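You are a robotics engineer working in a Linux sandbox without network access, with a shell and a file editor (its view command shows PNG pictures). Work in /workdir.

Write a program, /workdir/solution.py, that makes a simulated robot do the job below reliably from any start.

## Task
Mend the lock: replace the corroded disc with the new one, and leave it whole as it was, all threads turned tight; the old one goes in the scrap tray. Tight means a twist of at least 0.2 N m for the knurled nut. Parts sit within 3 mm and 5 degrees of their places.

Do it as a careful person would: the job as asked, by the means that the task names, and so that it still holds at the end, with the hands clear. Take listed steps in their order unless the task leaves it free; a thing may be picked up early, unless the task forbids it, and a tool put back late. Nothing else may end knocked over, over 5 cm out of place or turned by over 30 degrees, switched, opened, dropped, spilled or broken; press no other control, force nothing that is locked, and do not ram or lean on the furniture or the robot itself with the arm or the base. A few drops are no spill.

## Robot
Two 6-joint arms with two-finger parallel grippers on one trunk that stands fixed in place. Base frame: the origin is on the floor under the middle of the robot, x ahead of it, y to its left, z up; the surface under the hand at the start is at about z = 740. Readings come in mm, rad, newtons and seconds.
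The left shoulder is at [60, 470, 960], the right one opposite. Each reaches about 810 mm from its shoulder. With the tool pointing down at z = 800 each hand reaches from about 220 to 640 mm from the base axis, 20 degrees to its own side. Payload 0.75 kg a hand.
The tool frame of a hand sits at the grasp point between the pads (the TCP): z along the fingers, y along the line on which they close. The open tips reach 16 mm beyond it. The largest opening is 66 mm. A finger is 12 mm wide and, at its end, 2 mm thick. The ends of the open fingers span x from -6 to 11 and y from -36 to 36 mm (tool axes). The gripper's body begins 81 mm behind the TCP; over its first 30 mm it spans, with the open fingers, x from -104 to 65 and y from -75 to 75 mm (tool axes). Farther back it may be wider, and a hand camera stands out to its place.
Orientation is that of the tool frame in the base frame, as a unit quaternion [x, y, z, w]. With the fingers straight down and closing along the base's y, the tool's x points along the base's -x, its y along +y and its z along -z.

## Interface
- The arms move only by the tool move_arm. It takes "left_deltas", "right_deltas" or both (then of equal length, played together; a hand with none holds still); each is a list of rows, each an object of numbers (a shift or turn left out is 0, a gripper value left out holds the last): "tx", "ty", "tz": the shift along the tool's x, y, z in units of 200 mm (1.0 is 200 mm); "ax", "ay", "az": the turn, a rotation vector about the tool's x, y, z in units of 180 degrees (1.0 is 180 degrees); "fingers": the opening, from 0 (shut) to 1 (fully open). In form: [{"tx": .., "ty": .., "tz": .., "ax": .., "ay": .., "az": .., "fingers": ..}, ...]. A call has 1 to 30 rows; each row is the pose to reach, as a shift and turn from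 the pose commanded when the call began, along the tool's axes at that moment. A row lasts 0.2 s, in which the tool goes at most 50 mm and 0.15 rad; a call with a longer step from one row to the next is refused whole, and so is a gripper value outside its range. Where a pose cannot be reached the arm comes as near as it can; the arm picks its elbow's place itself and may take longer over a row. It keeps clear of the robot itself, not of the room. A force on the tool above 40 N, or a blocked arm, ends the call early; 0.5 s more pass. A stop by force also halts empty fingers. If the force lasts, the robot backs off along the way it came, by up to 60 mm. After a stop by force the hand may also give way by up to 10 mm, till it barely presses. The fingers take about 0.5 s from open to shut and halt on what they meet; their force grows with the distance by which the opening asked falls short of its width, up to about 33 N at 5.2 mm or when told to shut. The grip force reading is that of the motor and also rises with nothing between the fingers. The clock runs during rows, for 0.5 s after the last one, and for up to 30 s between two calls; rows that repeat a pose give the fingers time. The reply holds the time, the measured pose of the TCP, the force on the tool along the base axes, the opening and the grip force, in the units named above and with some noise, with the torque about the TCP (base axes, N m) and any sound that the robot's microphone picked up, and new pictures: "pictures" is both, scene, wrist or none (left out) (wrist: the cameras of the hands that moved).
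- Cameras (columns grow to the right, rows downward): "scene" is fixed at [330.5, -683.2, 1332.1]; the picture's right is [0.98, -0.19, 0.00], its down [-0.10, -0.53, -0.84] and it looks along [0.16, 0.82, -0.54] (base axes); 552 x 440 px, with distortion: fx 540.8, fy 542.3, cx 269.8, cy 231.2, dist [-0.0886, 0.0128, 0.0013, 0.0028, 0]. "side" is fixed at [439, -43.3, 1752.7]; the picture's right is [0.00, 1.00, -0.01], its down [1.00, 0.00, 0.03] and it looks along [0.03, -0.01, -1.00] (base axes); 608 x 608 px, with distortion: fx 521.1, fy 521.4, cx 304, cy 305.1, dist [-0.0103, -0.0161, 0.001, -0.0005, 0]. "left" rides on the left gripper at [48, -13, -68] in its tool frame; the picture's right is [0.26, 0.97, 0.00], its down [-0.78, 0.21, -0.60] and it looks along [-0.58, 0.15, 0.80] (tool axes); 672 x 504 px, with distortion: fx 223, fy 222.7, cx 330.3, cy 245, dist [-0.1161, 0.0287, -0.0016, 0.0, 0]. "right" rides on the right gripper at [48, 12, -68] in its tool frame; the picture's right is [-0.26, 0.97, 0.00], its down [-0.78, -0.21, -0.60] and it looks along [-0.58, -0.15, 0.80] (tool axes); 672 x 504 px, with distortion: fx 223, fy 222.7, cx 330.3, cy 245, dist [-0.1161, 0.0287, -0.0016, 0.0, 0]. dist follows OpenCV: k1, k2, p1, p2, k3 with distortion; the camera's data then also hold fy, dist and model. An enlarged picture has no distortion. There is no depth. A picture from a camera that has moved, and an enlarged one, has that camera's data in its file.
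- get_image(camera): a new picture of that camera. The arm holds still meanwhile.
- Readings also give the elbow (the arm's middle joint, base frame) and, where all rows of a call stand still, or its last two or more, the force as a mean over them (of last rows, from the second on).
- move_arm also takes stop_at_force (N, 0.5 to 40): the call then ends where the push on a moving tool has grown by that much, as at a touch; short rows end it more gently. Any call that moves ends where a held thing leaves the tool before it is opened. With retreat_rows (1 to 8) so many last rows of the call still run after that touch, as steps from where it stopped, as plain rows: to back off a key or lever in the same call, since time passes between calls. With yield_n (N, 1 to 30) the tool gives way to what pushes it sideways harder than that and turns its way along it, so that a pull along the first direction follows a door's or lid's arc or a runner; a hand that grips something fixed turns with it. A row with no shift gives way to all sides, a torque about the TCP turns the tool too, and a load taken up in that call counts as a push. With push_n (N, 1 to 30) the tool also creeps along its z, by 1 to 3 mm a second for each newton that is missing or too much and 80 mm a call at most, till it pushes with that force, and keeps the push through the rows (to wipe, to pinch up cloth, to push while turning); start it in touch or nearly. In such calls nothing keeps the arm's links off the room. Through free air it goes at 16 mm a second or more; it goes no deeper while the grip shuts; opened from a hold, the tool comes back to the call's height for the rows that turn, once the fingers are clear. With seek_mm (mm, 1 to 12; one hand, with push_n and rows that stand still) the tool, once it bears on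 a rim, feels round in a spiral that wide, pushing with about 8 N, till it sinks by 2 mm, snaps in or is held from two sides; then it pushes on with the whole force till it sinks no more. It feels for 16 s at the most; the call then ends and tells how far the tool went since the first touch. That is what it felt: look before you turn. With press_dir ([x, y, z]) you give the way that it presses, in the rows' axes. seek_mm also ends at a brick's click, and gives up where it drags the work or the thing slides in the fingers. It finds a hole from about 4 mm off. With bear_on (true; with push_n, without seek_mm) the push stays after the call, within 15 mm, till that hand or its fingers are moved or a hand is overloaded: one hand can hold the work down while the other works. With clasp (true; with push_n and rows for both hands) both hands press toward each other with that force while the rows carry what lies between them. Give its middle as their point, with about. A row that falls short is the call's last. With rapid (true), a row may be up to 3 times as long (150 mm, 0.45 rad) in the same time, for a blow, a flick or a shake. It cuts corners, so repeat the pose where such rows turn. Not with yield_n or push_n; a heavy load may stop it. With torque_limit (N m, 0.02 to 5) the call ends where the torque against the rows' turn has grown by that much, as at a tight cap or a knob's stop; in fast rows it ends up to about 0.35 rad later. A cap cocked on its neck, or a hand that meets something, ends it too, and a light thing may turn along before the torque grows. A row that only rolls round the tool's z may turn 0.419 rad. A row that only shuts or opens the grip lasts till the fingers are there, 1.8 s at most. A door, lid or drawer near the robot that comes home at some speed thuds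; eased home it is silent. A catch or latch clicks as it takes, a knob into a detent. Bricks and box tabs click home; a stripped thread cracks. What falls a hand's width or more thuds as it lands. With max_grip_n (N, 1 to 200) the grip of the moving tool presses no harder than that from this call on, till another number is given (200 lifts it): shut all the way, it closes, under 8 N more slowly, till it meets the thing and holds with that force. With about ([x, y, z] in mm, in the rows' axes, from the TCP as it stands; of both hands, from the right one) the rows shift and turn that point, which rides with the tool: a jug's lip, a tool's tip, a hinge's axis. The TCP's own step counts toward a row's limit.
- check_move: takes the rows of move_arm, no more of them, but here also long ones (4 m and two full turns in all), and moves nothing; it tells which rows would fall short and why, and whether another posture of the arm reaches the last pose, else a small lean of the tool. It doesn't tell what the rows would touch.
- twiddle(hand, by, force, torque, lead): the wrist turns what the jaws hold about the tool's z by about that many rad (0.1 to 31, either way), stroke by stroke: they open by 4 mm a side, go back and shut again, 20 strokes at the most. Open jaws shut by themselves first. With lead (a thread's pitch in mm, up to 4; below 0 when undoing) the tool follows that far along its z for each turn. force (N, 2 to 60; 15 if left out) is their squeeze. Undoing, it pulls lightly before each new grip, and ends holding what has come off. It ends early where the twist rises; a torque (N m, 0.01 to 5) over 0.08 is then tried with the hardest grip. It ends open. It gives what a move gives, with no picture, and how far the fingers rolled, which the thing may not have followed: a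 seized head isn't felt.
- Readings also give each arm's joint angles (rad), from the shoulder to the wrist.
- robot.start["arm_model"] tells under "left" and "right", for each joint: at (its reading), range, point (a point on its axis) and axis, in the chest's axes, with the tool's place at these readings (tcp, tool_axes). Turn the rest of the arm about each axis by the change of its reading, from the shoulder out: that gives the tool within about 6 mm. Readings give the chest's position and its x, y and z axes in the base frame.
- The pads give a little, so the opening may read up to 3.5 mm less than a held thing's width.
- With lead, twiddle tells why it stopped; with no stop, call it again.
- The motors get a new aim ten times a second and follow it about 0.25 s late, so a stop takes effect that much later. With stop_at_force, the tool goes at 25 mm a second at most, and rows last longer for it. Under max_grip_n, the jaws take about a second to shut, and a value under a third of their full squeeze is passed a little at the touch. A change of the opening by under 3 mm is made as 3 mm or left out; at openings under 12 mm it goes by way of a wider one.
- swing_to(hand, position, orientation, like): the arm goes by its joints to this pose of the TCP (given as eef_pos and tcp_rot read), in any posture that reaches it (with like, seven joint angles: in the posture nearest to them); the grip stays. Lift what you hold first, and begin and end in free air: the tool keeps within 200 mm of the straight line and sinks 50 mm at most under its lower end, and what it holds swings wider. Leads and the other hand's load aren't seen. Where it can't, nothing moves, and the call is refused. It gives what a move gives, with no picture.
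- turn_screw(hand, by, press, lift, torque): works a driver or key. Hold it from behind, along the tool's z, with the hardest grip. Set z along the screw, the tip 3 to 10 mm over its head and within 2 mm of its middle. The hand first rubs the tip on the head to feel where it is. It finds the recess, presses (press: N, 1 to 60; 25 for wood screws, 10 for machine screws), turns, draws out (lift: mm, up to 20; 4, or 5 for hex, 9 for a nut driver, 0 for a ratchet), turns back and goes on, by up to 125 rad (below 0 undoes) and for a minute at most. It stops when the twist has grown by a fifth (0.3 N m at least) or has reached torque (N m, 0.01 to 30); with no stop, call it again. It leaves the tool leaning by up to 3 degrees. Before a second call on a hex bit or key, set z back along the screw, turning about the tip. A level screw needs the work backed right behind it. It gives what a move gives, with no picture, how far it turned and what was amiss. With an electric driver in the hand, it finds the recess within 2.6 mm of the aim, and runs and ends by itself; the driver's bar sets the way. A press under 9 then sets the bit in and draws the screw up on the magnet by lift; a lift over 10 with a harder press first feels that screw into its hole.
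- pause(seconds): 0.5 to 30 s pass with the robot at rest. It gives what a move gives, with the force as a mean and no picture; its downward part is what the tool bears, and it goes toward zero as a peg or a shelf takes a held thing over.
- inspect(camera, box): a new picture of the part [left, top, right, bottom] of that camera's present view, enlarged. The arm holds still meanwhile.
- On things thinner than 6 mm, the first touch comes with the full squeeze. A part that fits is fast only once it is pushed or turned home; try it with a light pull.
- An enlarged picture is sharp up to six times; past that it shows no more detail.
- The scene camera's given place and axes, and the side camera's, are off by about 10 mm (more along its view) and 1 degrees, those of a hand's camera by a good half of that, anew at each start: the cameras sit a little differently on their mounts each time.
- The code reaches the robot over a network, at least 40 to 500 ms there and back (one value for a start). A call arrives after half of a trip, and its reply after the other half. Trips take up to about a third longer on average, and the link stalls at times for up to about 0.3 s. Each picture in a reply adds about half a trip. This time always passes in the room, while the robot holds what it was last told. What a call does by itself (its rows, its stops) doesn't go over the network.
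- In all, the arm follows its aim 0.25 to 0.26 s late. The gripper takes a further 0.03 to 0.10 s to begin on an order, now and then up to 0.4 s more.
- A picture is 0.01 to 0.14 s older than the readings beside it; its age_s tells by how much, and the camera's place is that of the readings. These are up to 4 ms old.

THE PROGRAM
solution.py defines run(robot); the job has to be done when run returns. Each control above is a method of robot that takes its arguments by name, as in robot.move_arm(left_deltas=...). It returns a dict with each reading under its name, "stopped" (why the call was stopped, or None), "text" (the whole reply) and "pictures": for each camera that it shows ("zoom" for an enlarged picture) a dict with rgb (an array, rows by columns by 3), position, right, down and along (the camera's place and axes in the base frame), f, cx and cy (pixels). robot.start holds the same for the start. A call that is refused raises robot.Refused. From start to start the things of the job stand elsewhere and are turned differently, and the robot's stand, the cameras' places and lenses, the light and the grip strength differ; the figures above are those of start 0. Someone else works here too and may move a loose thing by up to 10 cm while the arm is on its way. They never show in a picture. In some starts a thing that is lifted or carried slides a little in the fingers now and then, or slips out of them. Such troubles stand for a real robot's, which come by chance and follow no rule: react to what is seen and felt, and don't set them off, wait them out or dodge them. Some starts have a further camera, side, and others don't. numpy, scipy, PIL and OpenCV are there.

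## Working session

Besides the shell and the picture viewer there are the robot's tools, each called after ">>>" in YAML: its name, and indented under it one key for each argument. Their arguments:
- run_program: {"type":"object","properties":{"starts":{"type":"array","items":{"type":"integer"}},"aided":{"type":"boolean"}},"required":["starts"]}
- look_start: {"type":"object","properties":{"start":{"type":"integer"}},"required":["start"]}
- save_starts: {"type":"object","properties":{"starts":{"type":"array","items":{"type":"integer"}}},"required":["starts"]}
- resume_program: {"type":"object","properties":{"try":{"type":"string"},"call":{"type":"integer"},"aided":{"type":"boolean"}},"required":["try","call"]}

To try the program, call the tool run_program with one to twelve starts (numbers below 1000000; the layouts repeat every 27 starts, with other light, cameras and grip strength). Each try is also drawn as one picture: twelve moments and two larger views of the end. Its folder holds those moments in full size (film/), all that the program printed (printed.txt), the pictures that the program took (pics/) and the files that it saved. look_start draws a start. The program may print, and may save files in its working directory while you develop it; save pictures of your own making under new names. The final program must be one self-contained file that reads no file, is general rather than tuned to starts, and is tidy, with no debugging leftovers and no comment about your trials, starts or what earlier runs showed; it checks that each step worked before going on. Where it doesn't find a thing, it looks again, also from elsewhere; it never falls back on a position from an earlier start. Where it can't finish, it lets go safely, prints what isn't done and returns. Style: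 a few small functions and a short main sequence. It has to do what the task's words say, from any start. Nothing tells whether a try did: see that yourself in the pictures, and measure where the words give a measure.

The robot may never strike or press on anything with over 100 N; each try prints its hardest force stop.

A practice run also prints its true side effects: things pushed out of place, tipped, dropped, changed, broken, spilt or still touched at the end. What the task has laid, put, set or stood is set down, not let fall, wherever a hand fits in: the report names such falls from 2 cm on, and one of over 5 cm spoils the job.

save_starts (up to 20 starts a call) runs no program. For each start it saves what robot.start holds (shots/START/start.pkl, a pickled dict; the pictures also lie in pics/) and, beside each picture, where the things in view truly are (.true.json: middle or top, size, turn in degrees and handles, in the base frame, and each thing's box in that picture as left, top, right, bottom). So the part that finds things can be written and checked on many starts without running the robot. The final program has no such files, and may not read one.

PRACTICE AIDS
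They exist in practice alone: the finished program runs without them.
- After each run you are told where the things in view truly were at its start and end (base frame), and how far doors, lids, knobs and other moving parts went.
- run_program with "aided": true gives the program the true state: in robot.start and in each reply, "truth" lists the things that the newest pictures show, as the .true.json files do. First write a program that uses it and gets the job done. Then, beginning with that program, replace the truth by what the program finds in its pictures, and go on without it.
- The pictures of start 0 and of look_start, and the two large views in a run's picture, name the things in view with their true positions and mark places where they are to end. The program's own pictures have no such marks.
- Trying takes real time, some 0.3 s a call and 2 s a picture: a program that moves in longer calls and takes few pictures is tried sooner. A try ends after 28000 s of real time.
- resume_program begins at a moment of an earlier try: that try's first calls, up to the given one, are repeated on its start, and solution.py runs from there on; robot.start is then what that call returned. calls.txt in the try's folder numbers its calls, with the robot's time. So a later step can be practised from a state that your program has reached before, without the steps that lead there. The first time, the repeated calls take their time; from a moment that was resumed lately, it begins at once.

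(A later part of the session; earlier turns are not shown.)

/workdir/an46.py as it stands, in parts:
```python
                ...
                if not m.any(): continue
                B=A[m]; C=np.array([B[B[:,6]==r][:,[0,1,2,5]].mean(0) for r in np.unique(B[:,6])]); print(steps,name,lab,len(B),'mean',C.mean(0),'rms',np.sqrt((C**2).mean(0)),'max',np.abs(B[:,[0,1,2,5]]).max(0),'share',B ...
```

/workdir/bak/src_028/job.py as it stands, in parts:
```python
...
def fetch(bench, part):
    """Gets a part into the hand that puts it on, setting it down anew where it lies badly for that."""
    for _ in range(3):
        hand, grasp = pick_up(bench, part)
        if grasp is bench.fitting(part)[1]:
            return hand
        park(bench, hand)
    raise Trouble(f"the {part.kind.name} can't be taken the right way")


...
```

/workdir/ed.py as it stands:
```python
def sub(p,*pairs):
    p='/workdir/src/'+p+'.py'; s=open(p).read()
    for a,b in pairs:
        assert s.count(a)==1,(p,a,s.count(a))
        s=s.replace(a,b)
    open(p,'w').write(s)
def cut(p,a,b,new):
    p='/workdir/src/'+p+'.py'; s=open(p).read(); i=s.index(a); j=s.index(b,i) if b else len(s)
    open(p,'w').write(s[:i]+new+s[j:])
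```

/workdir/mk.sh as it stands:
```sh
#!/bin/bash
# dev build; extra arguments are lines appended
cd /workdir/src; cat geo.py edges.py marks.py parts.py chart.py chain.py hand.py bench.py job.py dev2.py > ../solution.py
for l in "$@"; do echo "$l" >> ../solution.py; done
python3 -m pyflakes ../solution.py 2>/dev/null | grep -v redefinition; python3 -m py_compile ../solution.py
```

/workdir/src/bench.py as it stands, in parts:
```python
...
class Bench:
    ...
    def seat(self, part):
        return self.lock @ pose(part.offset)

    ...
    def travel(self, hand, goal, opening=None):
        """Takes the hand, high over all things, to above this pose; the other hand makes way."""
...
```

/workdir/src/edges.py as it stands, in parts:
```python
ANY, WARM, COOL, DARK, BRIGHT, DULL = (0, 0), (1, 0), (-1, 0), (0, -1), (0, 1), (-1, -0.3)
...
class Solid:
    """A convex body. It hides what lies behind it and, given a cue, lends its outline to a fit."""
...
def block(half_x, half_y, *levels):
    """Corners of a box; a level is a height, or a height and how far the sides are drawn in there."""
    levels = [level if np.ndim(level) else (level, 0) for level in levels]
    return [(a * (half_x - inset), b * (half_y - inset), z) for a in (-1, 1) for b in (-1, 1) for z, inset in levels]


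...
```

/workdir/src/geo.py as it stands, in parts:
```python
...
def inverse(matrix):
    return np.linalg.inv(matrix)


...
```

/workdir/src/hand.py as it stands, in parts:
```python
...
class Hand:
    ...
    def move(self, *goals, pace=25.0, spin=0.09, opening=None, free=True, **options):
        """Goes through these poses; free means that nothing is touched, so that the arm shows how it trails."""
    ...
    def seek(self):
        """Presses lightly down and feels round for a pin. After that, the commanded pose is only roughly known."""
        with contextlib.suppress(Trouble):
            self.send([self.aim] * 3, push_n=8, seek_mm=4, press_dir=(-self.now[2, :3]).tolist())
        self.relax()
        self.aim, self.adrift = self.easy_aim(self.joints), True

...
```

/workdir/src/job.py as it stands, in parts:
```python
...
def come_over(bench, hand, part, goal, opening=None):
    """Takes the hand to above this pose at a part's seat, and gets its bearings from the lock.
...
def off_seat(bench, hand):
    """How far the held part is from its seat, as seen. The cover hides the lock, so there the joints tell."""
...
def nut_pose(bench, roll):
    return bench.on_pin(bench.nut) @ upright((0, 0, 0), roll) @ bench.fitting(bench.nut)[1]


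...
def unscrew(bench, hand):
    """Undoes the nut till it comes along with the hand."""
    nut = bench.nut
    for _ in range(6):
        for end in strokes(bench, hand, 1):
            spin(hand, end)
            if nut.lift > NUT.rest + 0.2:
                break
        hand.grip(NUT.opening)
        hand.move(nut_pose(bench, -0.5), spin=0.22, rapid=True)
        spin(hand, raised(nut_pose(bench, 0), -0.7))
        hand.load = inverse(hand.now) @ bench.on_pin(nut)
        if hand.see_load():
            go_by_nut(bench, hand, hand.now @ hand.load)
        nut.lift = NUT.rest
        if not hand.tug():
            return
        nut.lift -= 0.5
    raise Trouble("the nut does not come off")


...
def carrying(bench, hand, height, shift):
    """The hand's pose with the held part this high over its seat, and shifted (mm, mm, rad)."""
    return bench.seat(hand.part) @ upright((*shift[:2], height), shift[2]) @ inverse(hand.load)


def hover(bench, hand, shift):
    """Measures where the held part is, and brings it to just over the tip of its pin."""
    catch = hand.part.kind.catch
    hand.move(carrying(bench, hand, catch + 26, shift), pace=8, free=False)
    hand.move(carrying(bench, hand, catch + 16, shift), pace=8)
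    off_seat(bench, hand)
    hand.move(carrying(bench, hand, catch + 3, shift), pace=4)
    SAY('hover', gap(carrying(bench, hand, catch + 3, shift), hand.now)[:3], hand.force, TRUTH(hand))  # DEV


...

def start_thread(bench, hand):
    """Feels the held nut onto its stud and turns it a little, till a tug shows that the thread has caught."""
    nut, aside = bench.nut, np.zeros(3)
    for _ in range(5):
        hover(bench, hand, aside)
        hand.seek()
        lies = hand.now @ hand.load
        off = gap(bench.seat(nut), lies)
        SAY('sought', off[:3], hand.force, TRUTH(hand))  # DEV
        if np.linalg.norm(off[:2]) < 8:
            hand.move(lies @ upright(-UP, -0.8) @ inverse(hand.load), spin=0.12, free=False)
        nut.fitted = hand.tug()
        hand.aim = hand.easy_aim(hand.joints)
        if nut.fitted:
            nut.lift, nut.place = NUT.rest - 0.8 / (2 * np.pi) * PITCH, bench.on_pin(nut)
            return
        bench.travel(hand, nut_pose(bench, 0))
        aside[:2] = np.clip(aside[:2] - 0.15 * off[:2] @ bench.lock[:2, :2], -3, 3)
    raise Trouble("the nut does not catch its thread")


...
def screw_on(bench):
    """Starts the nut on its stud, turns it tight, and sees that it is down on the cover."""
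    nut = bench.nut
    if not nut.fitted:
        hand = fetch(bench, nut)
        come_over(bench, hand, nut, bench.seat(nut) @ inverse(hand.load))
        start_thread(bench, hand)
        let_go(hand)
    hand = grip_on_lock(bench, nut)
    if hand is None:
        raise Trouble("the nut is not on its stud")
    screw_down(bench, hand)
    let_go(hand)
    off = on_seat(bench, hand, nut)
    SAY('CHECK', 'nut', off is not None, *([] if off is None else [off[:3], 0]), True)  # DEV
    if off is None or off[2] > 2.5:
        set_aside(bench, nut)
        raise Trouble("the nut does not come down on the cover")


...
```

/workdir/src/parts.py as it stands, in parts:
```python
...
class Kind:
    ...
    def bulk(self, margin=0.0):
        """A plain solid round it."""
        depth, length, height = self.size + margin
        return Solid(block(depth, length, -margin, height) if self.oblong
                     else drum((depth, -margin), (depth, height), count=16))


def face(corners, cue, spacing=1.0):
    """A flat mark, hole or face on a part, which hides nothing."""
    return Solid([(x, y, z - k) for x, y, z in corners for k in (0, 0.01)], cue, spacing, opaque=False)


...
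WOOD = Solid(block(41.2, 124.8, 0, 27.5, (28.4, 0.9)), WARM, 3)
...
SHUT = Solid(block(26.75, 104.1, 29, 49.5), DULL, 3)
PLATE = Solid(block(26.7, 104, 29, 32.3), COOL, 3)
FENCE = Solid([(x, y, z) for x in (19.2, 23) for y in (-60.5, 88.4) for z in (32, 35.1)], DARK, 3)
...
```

```bash
cd /workdir && cat > var.txt <<'E'
(lambda top,bulk,tight:{'now':[],
 'top+bulk':[top(26.2,49.7),bulk],
 'top+bulk+tight':[top(26.2,49.7),bulk,tight(1)],
 'top2+bulk':[top(26.75,49.6),bulk],
 'top3+bulk':[top(25.8,50),bulk],
 'bulk+tight':[bulk,tight(0.5)],
})(lambda w,z:("solids = [WOOD, SHUT] if shut",f"solids = [WOOD, SHUT, face(block({w}, {w+77.35}, {z}), ANY, 3)] if shut"),("self.part.kind.bulk(3)","self.part.kind.bulk(0.7)"),lambda t:("leeway = [10 if reach else 3] * 3",f"leeway = [10 if reach else {t}] * 3"))
E
time python3 an46.py 037,040 "[(11,),(12,13,14)]"
```

```text
(11,) now high 21 mean [-0.32 -0.14  0.66 -0.91] rms [1.91 0.83 1.76 1.55] max [6.02 2.4  6.28 5.87] share 0.59
(11,) top+bulk high 21 mean [ 0.61  0.27 -0.09  0.1 ] rms [1.32 0.55 1.62 0.84] max [3.72 1.05 6.56 1.75] share 0.44
(11,) top+bulk+tight high 21 mean [ 0.63  0.33 -0.49  0.1 ] rms [1.11 0.6  0.77 0.84] max [2.23 1.32 1.69 1.75] share 0.45
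(11,) top2+bulk high 21 mean [-0.1   0.18  0.39 -0.29] rms [1.13 0.53 1.65 0.65] max [4.15 1.11 7.22 1.36] share 0.49
(11,) top3+bulk high 21 mean [ 0.56  0.32 -0.2   0.08] rms [1.35 0.56 1.61 1.09] max [3.53 0.98 6.11 2.24] share 0.41
(11,) bulk+tight high 21 mean [-0.34  0.22 -0.08 -0.57] rms [1.44 0.57 1.23 0.83] max [4.98 1.19 3.49 1.8 ] share 0.71
(12, 13, 14) now high 106 mean [ 0.06  0.09 -0.12 -0.38] rms [0.51 0.44 0.26 0.53] max [1.87 1.34 1.28 2.  ] share 0.56
(12, 13, 14) now low 121 mean [-0.27  0.2   0.4  -0.41] rms [0.4  0.47 0.56 0.55] max [2.   1.36 1.79 2.34] share 0.55
(12, 13, 14) top+bulk high 106 mean [ 0.24  0.15 -0.31 -0.24] rms [0.52 0.44 0.39 0.45] max [1.34 1.35 1.27 2.09] share 0.62
(12, 13, 14) top+bulk low 121 mean [-0.08  0.22  0.18 -0.32] rms [0.28 0.5  0.35 0.5 ] max [1.5  1.42 1.32 2.43] share 0.55
(12, 13, 14) top+bulk+tight high 106 mean [ 0.24  0.15 -0.31 -0.24] rms [0.52 0.44 0.39 0.45] max [1.33 1.3  1.22 2.09] share 0.63
(12, 13, 14) top+bulk+tight low 121 mean [-0.07  0.22  0.15 -0.32] rms [0.28 0.5  0.32 0.5 ] max [1.39 1.36 1.19 2.44] share 0.57
(12, 13, 14) top2+bulk high 106 mean [ 0.11  0.13 -0.09 -0.31] rms [0.49 0.44 0.2  0.5 ] max [1.77 1.39 1.25 1.98] share 0.59
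(12, 13, 14) top2+bulk low 121 mean [-0.13  0.24  0.29 -0.35] rms [0.33 0.51 0.45 0.53] max [1.87 1.45 1.42 2.34] share 0.49
(12, 13, 14) top3+bulk high 106 mean [ 0.46  0.13 -0.52 -0.02] rms [0.56 0.43 0.6  0.39] max [1.65 1.31 2.45 1.82] share 0.48
(12, 13, 14) top3+bulk low 121 mean [ 0.01  0.2   0.15 -0.12] rms [0.26 0.45 0.41 0.43] max [1.21 1.37 1.78 2.12] share 0.48
(12, 13, 14) bulk+tight high 106 mean [ 0.06  0.09 -0.11 -0.37] rms [0.52 0.44 0.24 0.52] max [1.87 1.32 1.26 2.  ] share 0.57
(12, 13, 14) bulk+tight low 121 mean [-0.18  0.2   0.27 -0.4 ] rms [0.36 0.49 0.39 0.54] max [1.91 1.35 1.37 2.36] share 0.48
real	5m21.161s
user	9m6.911s
sys	0m28.079s
```

```bash
cd /workdir && cat > var.txt <<'E'
(lambda top,bulk,tight:{
 'a':[top(26.5,49.65,3),bulk,tight(1)],
 'b':[top(26.5,49.65,5),bulk,tight(1)],
 'c':[top(26.5,49.65,4),bulk,tight(0.6)],
})(lambda w,z,s:("solids = [WOOD, SHUT] if shut",f"solids = [WOOD, SHUT, face(block({w}, {w+77.35}, {z}), ANY, {s})] if shut"),("self.part.kind.bulk(3)","self.part.kind.bulk(1)"),lambda t:("leeway = [10 if reach else 3] * 3",f"leeway = [10 if reach else {t}] * 3"))
E
sed -i "s/'share',B\[:,4\].min().round(2)/'share',np.sort(B[:,4])[:5]/" an46.py; time python3 an46.py 037,040 "[(11,),(9,),(12,13,14)]"
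```

```text
(11,) a high 21 mean [ 0.35  0.23 -0.19 -0.11] rms [0.9  0.51 0.53 0.67] max [2.22 1.06 1.27 1.63] share [0.53 0.57 0.76 0.77 0.77]
(11,) b high 21 mean [ 0.11  0.23 -0.18 -0.2 ] rms [0.87 0.54 0.7  0.67] max [2.09 1.05 1.37 1.59] share [0.5  0.71 0.72 0.75 0.8 ]
(11,) c high 21 mean [ 0.45  0.25 -0.43 -0.18] rms [0.77 0.55 1.04 0.67] max [1.77 1.12 3.49 1.54] share [0.5  0.65 0.69 0.75 0.78]
(9,) a high 31 mean [-0.68 -0.25  0.46 -0.53] rms [0.86 0.55 0.53 0.64] max [1.74 1.25 1.03 0.9 ] share [0.86 0.88 0.91 0.92 0.92]
(9,) a low 22 mean [-0.25  0.08  0.27 -0.34] rms [0.66 0.46 0.32 0.61] max [1.33 0.98 0.71 0.92] share [0.81 0.82 0.83 0.84 0.84]
(9,) b high 31 mean [-0.68 -0.25  0.46 -0.53] rms [0.86 0.55 0.53 0.64] max [1.74 1.25 1.03 0.9 ] share [0.86 0.88 0.91 0.92 0.92]
(9,) b low 22 mean [-0.25  0.08  0.27 -0.34] rms [0.66 0.46 0.32 0.61] max [1.33 0.98 0.71 0.92] share [0.81 0.82 0.83 0.84 0.84]
(9,) c high 31 mean [-0.68 -0.25  0.46 -0.53] rms [0.86 0.55 0.53 0.65] max [1.74 1.24 1.03 0.9 ] share [0.87 0.88 0.91 0.92 0.92]
(9,) c low 22 mean [-0.25  0.08  0.27 -0.34] rms [0.66 0.46 0.32 0.61] max [1.33 0.98 0.72 0.92] share [0.81 0.82 0.83 0.84 0.84]
(12, 13, 14) a high 106 mean [ 0.1   0.15 -0.16 -0.25] rms [0.52 0.45 0.26 0.45] max [1.56 1.38 1.11 2.33] share [0.6  0.62 0.63 0.63 0.63]
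(12, 13, 14) a low 121 mean [-0.15  0.22  0.26 -0.32] rms [0.32 0.49 0.42 0.48] max [1.61 1.36 1.12 2.59] share [0.51 0.54 0.59 0.6  0.63]
(12, 13, 14) b high 106 mean [ 0.07  0.13 -0.13 -0.31] rms [0.51 0.45 0.25 0.5 ] max [1.82 1.41 1.17 2.14] share [0.59 0.6  0.61 0.61 0.61]
(12, 13, 14) b low 121 mean [-0.21  0.22  0.31 -0.35] rms [0.37 0.5  0.45 0.51] max [1.91 1.37 1.51 2.48] share [0.51 0.54 0.57 0.59 0.6 ]
(12, 13, 14) c high 106 mean [ 0.07  0.14 -0.13 -0.29] rms [0.5  0.45 0.25 0.48] max [1.63 1.39 1.2  2.22] share [0.59 0.6  0.61 0.63 0.64]
(12, 13, 14) c low 121 mean [-0.17  0.2   0.25 -0.34] rms [0.34 0.49 0.38 0.5 ] max [1.75 1.36 1.14 2.55] share [0.5  0.53 0.59 0.6  0.6 ]
real	2m45.027s
user	4m42.411s
sys	0m14.676s
```

```bash
cd /workdir && cat > /tmp/e.py <<'E'
from ed import *
sub('parts',('''PLATE = Solid(''','''LID = face(block(26.5, 103.85, 49.65), ANY, 3)
PLATE = Solid('''))
sub('bench',("solids = [WOOD, SHUT] if shut","solids = [WOOD, SHUT, LID] if shut"),("leeway = [10 if reach else 3] * 3","leeway = [10 if reach else 1] * 3"))
sub('hand',("self.part.kind.bulk(3)","self.part.kind.bulk(1)"))
sub('job',('''    hand.move(carrying(bench, hand, catch + 26, shift), pace=8, free=False)
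    hand.move(carrying(bench, hand, catch + 16, shift), pace=8)
    off_seat(bench, hand)
''','''    for _ in range(3):
        hand.move(carrying(bench, hand, catch + 26, shift), pace=8, free=False)
        hand.move(carrying(bench, hand, catch + 16, shift), pace=8)
        if np.linalg.norm(off_seat(bench, hand)[3:5]) < np.radians(1.2):
            break
'''),('''    for _ in range(5):
        hover(bench, hand, aside)
        hand.seek()''','''    for _ in range(5):
        come_over(bench, hand, nut, bench.seat(nut) @ inverse(hand.load))
        hover(bench, hand, np.zeros(3))
        hand.seek()'''),('''    nut, aside = bench.nut, np.zeros(3)
''','''    nut = bench.nut
'''),('''        bench.travel(hand, nut_pose(bench, 0))
        aside[:2] = np.clip(aside[:2] - 0.15 * off[:2] @ bench.lock[:2, :2], -3, 3)
''',''),('''        come_over(bench, hand, nut, bench.seat(nut) @ inverse(hand.load))
        start_thread(bench, hand)''','''        start_thread(bench, hand)'''))
E
PYTHONPATH=. python3 /tmp/e.py && ./mk.sh && sed -n '/^def start_thread/,/^def take_off/p' src/job.py; for s in 382 359 396; do grep tighten runs/040_start$s/dev.txt | tail -14 | awk '{printf "%s/%s ", $3, $(NF-1)} END{print ""}'; done; for f in runs/040_*/dev.txt runs/037_*/dev.txt; do grep tighten $f | tail -1 | awk '{printf "%s ", $3}'; done
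```

```text
def start_thread(bench, hand):
    """Feels the held nut onto its stud and turns it a little, till a tug shows that the thread has caught."""
    nut = bench.nut
    for _ in range(5):
        come_over(bench, hand, nut, bench.seat(nut) @ inverse(hand.load))
        hover(bench, hand, np.zeros(3))
        hand.seek()
        lies = hand.now @ hand.load
        off = gap(bench.seat(nut), lies)
        SAY('sought', off[:3], hand.force, TRUTH(hand))  # DEV
        if np.linalg.norm(off[:2]) < 8:
            hand.move(lies @ upright(-UP, -0.8) @ inverse(hand.load), spin=0.12, free=False)
        nut.fitted = hand.tug()
        hand.aim = hand.easy_aim(hand.joints)
        if nut.fitted:
            nut.lift, nut.place = NUT.rest - 0.8 / (2 * np.pi) * PITCH, bench.on_pin(nut)
            return
    raise Trouble("the nut does not catch its thread")


def take_off(bench, part):
0.05/y107.0 0.08/y104.0 0.02/y102.0 0.03/y99.0 0.05/y96.0 0.08/y93.0 0.07/y90.0 0.15/y87.0 0.17/y85.0 0.3/y82.0 0.32/y79.0 0.44/y77.0 0.48/y74.0 0.53/y72.0 
0.19/y-95.0 -0.02/y-95.0 0.21/y-95.0 0.08/y-95.0 0.24/y-96.0 0.28/y-97.0 0.24/y-97.0 0.27/y-98.0 0.26/y-99.0 0.34/y-100.0 0.34/y-100.0 0.36/y-101.0 0.42/y-102.0 0.44/y-103.0 
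0.1/y84.0 0.03/y81.0 0.1/y79.0 0.14/y77.0 0.17/y75.0 0.22/y73.0 0.25/y71.0 0.29/y70.0 0.33/y68.0 0.35/y67.0 0.4/y65.0 0.46/y64.0 0.44/y63.0 0.48/y62.0 
0.51 0.44 0.57 0.53 0.5 0.5 0.47 0.54 0.5 0.5 0.48 0.55 0.52 0.55 0.5 0.47 0.49 0.54 0.54 0.51 0.53 0.5 
```

```bash
cd /workdir && cat > final.py <<'E'
# builds the finished solution.py from src, without the development lines
import re,ast,sys
HEAD='''"""Mends the lock: takes it apart, swaps the corroded disc for the new one, and puts it together again.

The hands' cameras fit models of the lock and its parts to their pictures, which also corrects the readings of the
soft arms. Each step is checked by sight or by feel, and tried again where it has not worked. Units: mm, rad, N.
"""
'''
TITLES=dict(edges='Fitting outlines to pictures',marks='Numerals and fingertips',parts='The lock and its parts',chart='Charts of the table',
            chain='The arms',bench='The bench',job='The job')
out=HEAD
for name in 'geo edges marks parts chart chain hand bench job'.split():
    text=''.join(l for l in open(f'src/{name}.py') if not l.rstrip().endswith('# DEV')).strip('\n')
    out+=('' if name=='geo' else '\n\n')+(f'# ---- {TITLES[name]} ----\n\n' if name in TITLES else '')+text+'\n'
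path=sys.argv[1] if len(sys.argv)>1 else 'solution.py'
open(path,'w').write(out); tree=ast.parse(out)
import builtins,collections
loads=collections.Counter([n.id for n in ast.walk(tree) if isinstance(n,ast.Name) and isinstance(n.ctx,ast.Load)]+[n.attr for n in ast.walk(tree) if isinstance(n,ast.Attribute) and isinstance(n.ctx,ast.Load)])
stores={n.id for n in ast.walk(tree) if isinstance(n,ast.Name) and isinstance(n.ctx,ast.Store)}|{n.name for n in ast.walk(tree) if isinstance(n,(ast.FunctionDef,ast.ClassDef,ast.ExceptHandler))}|{n.arg for n in ast.walk(tree) if isinstance(n,ast.arg)}|{a.asname or a.name for n in ast.walk(tree) if isinstance(n,(ast.Import,ast.ImportFrom)) for a in n.names}
attrs={n.attr for n in ast.walk(tree) if isinstance(n,ast.Attribute) and isinstance(n.ctx,ast.Store)}
print('unused',[s for s in stores|attrs if s and not loads[s] and s not in('_','__init__','run')])
print('undefined',{n.id for n in ast.walk(tree) if isinstance(n,ast.Name) and n.id not in stores and not hasattr(builtins,n.id)})
for f in ast.walk(tree):
    if isinstance(f,ast.FunctionDef):
        L={n.id for n in ast.walk(f) if isinstance(n,ast.Name) and isinstance(n.ctx,ast.Load)}
        U=({n.id for n in ast.walk(f) if isinstance(n,ast.Name) and isinstance(n.ctx,ast.Store)}|{a.arg for a in f.args.args})-L-{'_','self'}
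        if U: print('unused in',f.name,U)
        if f.end_lineno-f.lineno>24: print('long',f.name,f.end_lineno-f.lineno+1)
lines=out.split('\n'); print(len(lines),'lines')
for k,l in enumerate(lines):
    if len(l)>120: print(k+1,len(l),l.strip()[:70])
E
python3 final.py /tmp/final_solution.py
```

```text
unused ['least_squares']
undefined set()
unused in see_load {'clear'}
long survey 27
1782 lines
346 123 TINTS = {"table": [(0, 0, 0)], "shade": [(0.04, 0.1, -0.45)], "paper":
408 129 return Kind(name, (colour,), body, face(slot(9.5, 14.8, 2.5, 9.05), AN
414 128 KNOB = Kind("knob", ("orange",), [Solid(drum((12.62, 0), (12.62, 10.5)
416 152 (face(drum((3.2, -0.05), count=20), DARK), face(drum((12.7, 11.4)), AN
420 124 face(drum((3.25, -0.05), count=20), ANY)), rings=(0, 8.9), hold=6, wid
509 124 ends = [upright((0, y - SPINDLES[1], 0), yaw) for y in SPINDLES for ya
683 128 LEADS = np.array([[(-2.5, 0, 0, 0), (-13, -9.5, -5, -0.8), (-9.6, 0, -
684 126 [(2.5, 0, 0, 0), (6, -2.6, -2.1, -1.6), (5.6, 0, -2, -4.1), (3, 0, 0, 
880 122 aims = list(short_steps(self.chain, self.aim, aims + aims[-1:] * 2 * f
1002 125 """A loose thing, or a part of the lock with its seat there. Fitted me
1218 125 """Measures how a part lies at this place. Returns the share of its ou
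1287 122 cost += min(self.effort(hand, place @ grasp, kind.opening, obstacles) 
1703 123 efforts = [bench.effort(hand, place @ inverse(hand.load), DISC.opening
```

```bash
cd /workdir && ls && wc -l src/*.py && cat mk.sh final.py
```

```text
__pycache__
an1.py
an10.py
an11.py
an12.py
an13.py
an14.py
an15.py
an16.py
an17.py
an18.py
an19.py
an2.py
an20.py
an21.py
an22.py
an23.py
an24.py
an25.py
an26.py
an27.py
an28.py
an29.py
an3.py
an30.py
an31.py
an32.py
an33.py
an34.py
an35.py
an36.py
an37.py
an38.py
an39.py
an4.py
an40.py
an41.py
an42.py
an43.py
an44.py
an45.py
an46.py
an47.py
an48.py
an49.py
an5.py
an50.py
an51.py
an52.py
an53.py
an54.py
an55.py
an56.py
an57.py
an58.py
an6.py
an7.py
an8.py
an9.py
bak
dev.py
ds.py
dv.sh
ed.py
final.py
kin.py
list2.py
list_starts.py
mk.sh
mm.py
mont.py
old
pics
plot.py
runs
shots
solution.py
src
start0
tr.py
v
var.txt
   326 src/bench.py
    55 src/chain.py
    89 src/chart.py
    77 src/dev2.py
    39 src/devlog.py
    14 src/e0.py
    19 src/e1.py
    37 src/e10.py
    18 src/e11.py
    26 src/e12.py
    20 src/e13.py
    20 src/e14.py
     9 src/e15.py
    21 src/e16.py
    16 src/e17.py
    28 src/e18.py
    12 src/e19.py
    19 src/e2.py
    31 src/e3.py
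    44 src/e4.py
    10 src/e5.py
    15 src/e6.py
    22 src/e7.py
    21 src/e8.py
    10 src/e9.py
   170 src/edges.py
    37 src/exp_base.py
   104 src/geo.py
   310 src/hand.py
   495 src/job.py
    57 src/marks.py
   183 src/parts.py
    14 src/x1.py
    25 src/x2.py
  2393 total
#!/bin/bash
# dev build; extra arguments are lines appended
cd /workdir/src; cat geo.py edges.py marks.py parts.py chart.py chain.py hand.py bench.py job.py dev2.py > ../solution.py
for l in "$@"; do echo "$l" >> ../solution.py; done
python3 -m pyflakes ../solution.py 2>/dev/null | grep -v redefinition; python3 -m py_compile ../solution.py
# builds the finished solution.py from src, without the development lines
import re,ast,sys
HEAD='''"""Mends the lock: takes it apart, swaps the corroded disc for the new one, and puts it together again.

The hands' cameras fit models of the lock and its parts to their pictures, which also corrects the readings of the
soft arms. Each step is checked by sight or by feel, and tried again where it has not worked. Units: mm, rad, N.
"""
'''
TITLES=dict(edges='Fitting outlines to pictures',marks='Numerals and fingertips',parts='The lock and its parts',chart='Charts of the table',
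            chain='The arms',bench='The bench',job='The job')
out=HEAD
for name in 'geo edges marks parts chart chain hand bench job'.split():
    text=''.join(l for l in open(f'src/{name}.py') if not l.rstrip().endswith('# DEV')).strip('\n')
    out+=('' if name=='geo' else '\n\n')+(f'# ---- {TITLES[name]} ----\n\n' if name in TITLES else '')+text+'\n'
path=sys.argv[1] if len(sys.argv)>1 else 'solution.py'
open(path,'w').write(out); tree=ast.parse(out)
import builtins,collections
loads=collections.Counter([n.id for n in ast.walk(tree) if isinstance(n,ast.Name) and isinstance(n.ctx,ast.Load)]+[n.attr for n in ast.walk(tree) if isinstance(n,ast.Attribute) and isinstance(n.ctx,ast.Load)])
stores={n.id for n in ast.walk(tree) if isinstance(n,ast.Name) and isinstance(n.ctx,ast.Store)}|{n.name for n in ast.walk(tree) if isinstance(n,(ast.FunctionDef,ast.ClassDef,ast.ExceptHandler))}|{n.arg for n in ast.walk(tree) if isinstance(n,ast.arg)}|{a.asname or a.name for n in ast.walk(tree) if isinstance(n,(ast.Import,ast.ImportFrom)) for a in n.names}
attrs={n.attr for n in ast.walk(tree) if isinstance(n,ast.Attribute) and isinstance(n.ctx,ast.Store)}
print('unused',[s for s in stores|attrs if s and not loads[s] and s not in('_','__init__','run')])
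print('undefined',{n.id for n in ast.walk(tree) if isinstance(n,ast.Name) and n.id not in stores and not hasattr(builtins,n.id)})
for f in ast.walk(tree):
    if isinstance(f,ast.FunctionDef):
        L={n.id for n in ast.walk(f) if isinstance(n,ast.Name) and isinstance(n.ctx,ast.Load)}
        U=({n.id for n in ast.walk(f) if isinstance(n,ast.Name) and isinstance(n.ctx,ast.Store)}|{a.arg for a in f.args.args})-L-{'_','self'}
        if U: print('unused in',f.name,U)
        if f.end_lineno-f.lineno>24: print('long',f.name,f.end_lineno-f.lineno+1)
lines=out.split('\n'); print(len(lines),'lines')
for k,l in enumerate(lines):
    if len(l)>120: print(k+1,len(l),l.strip()[:70])
```

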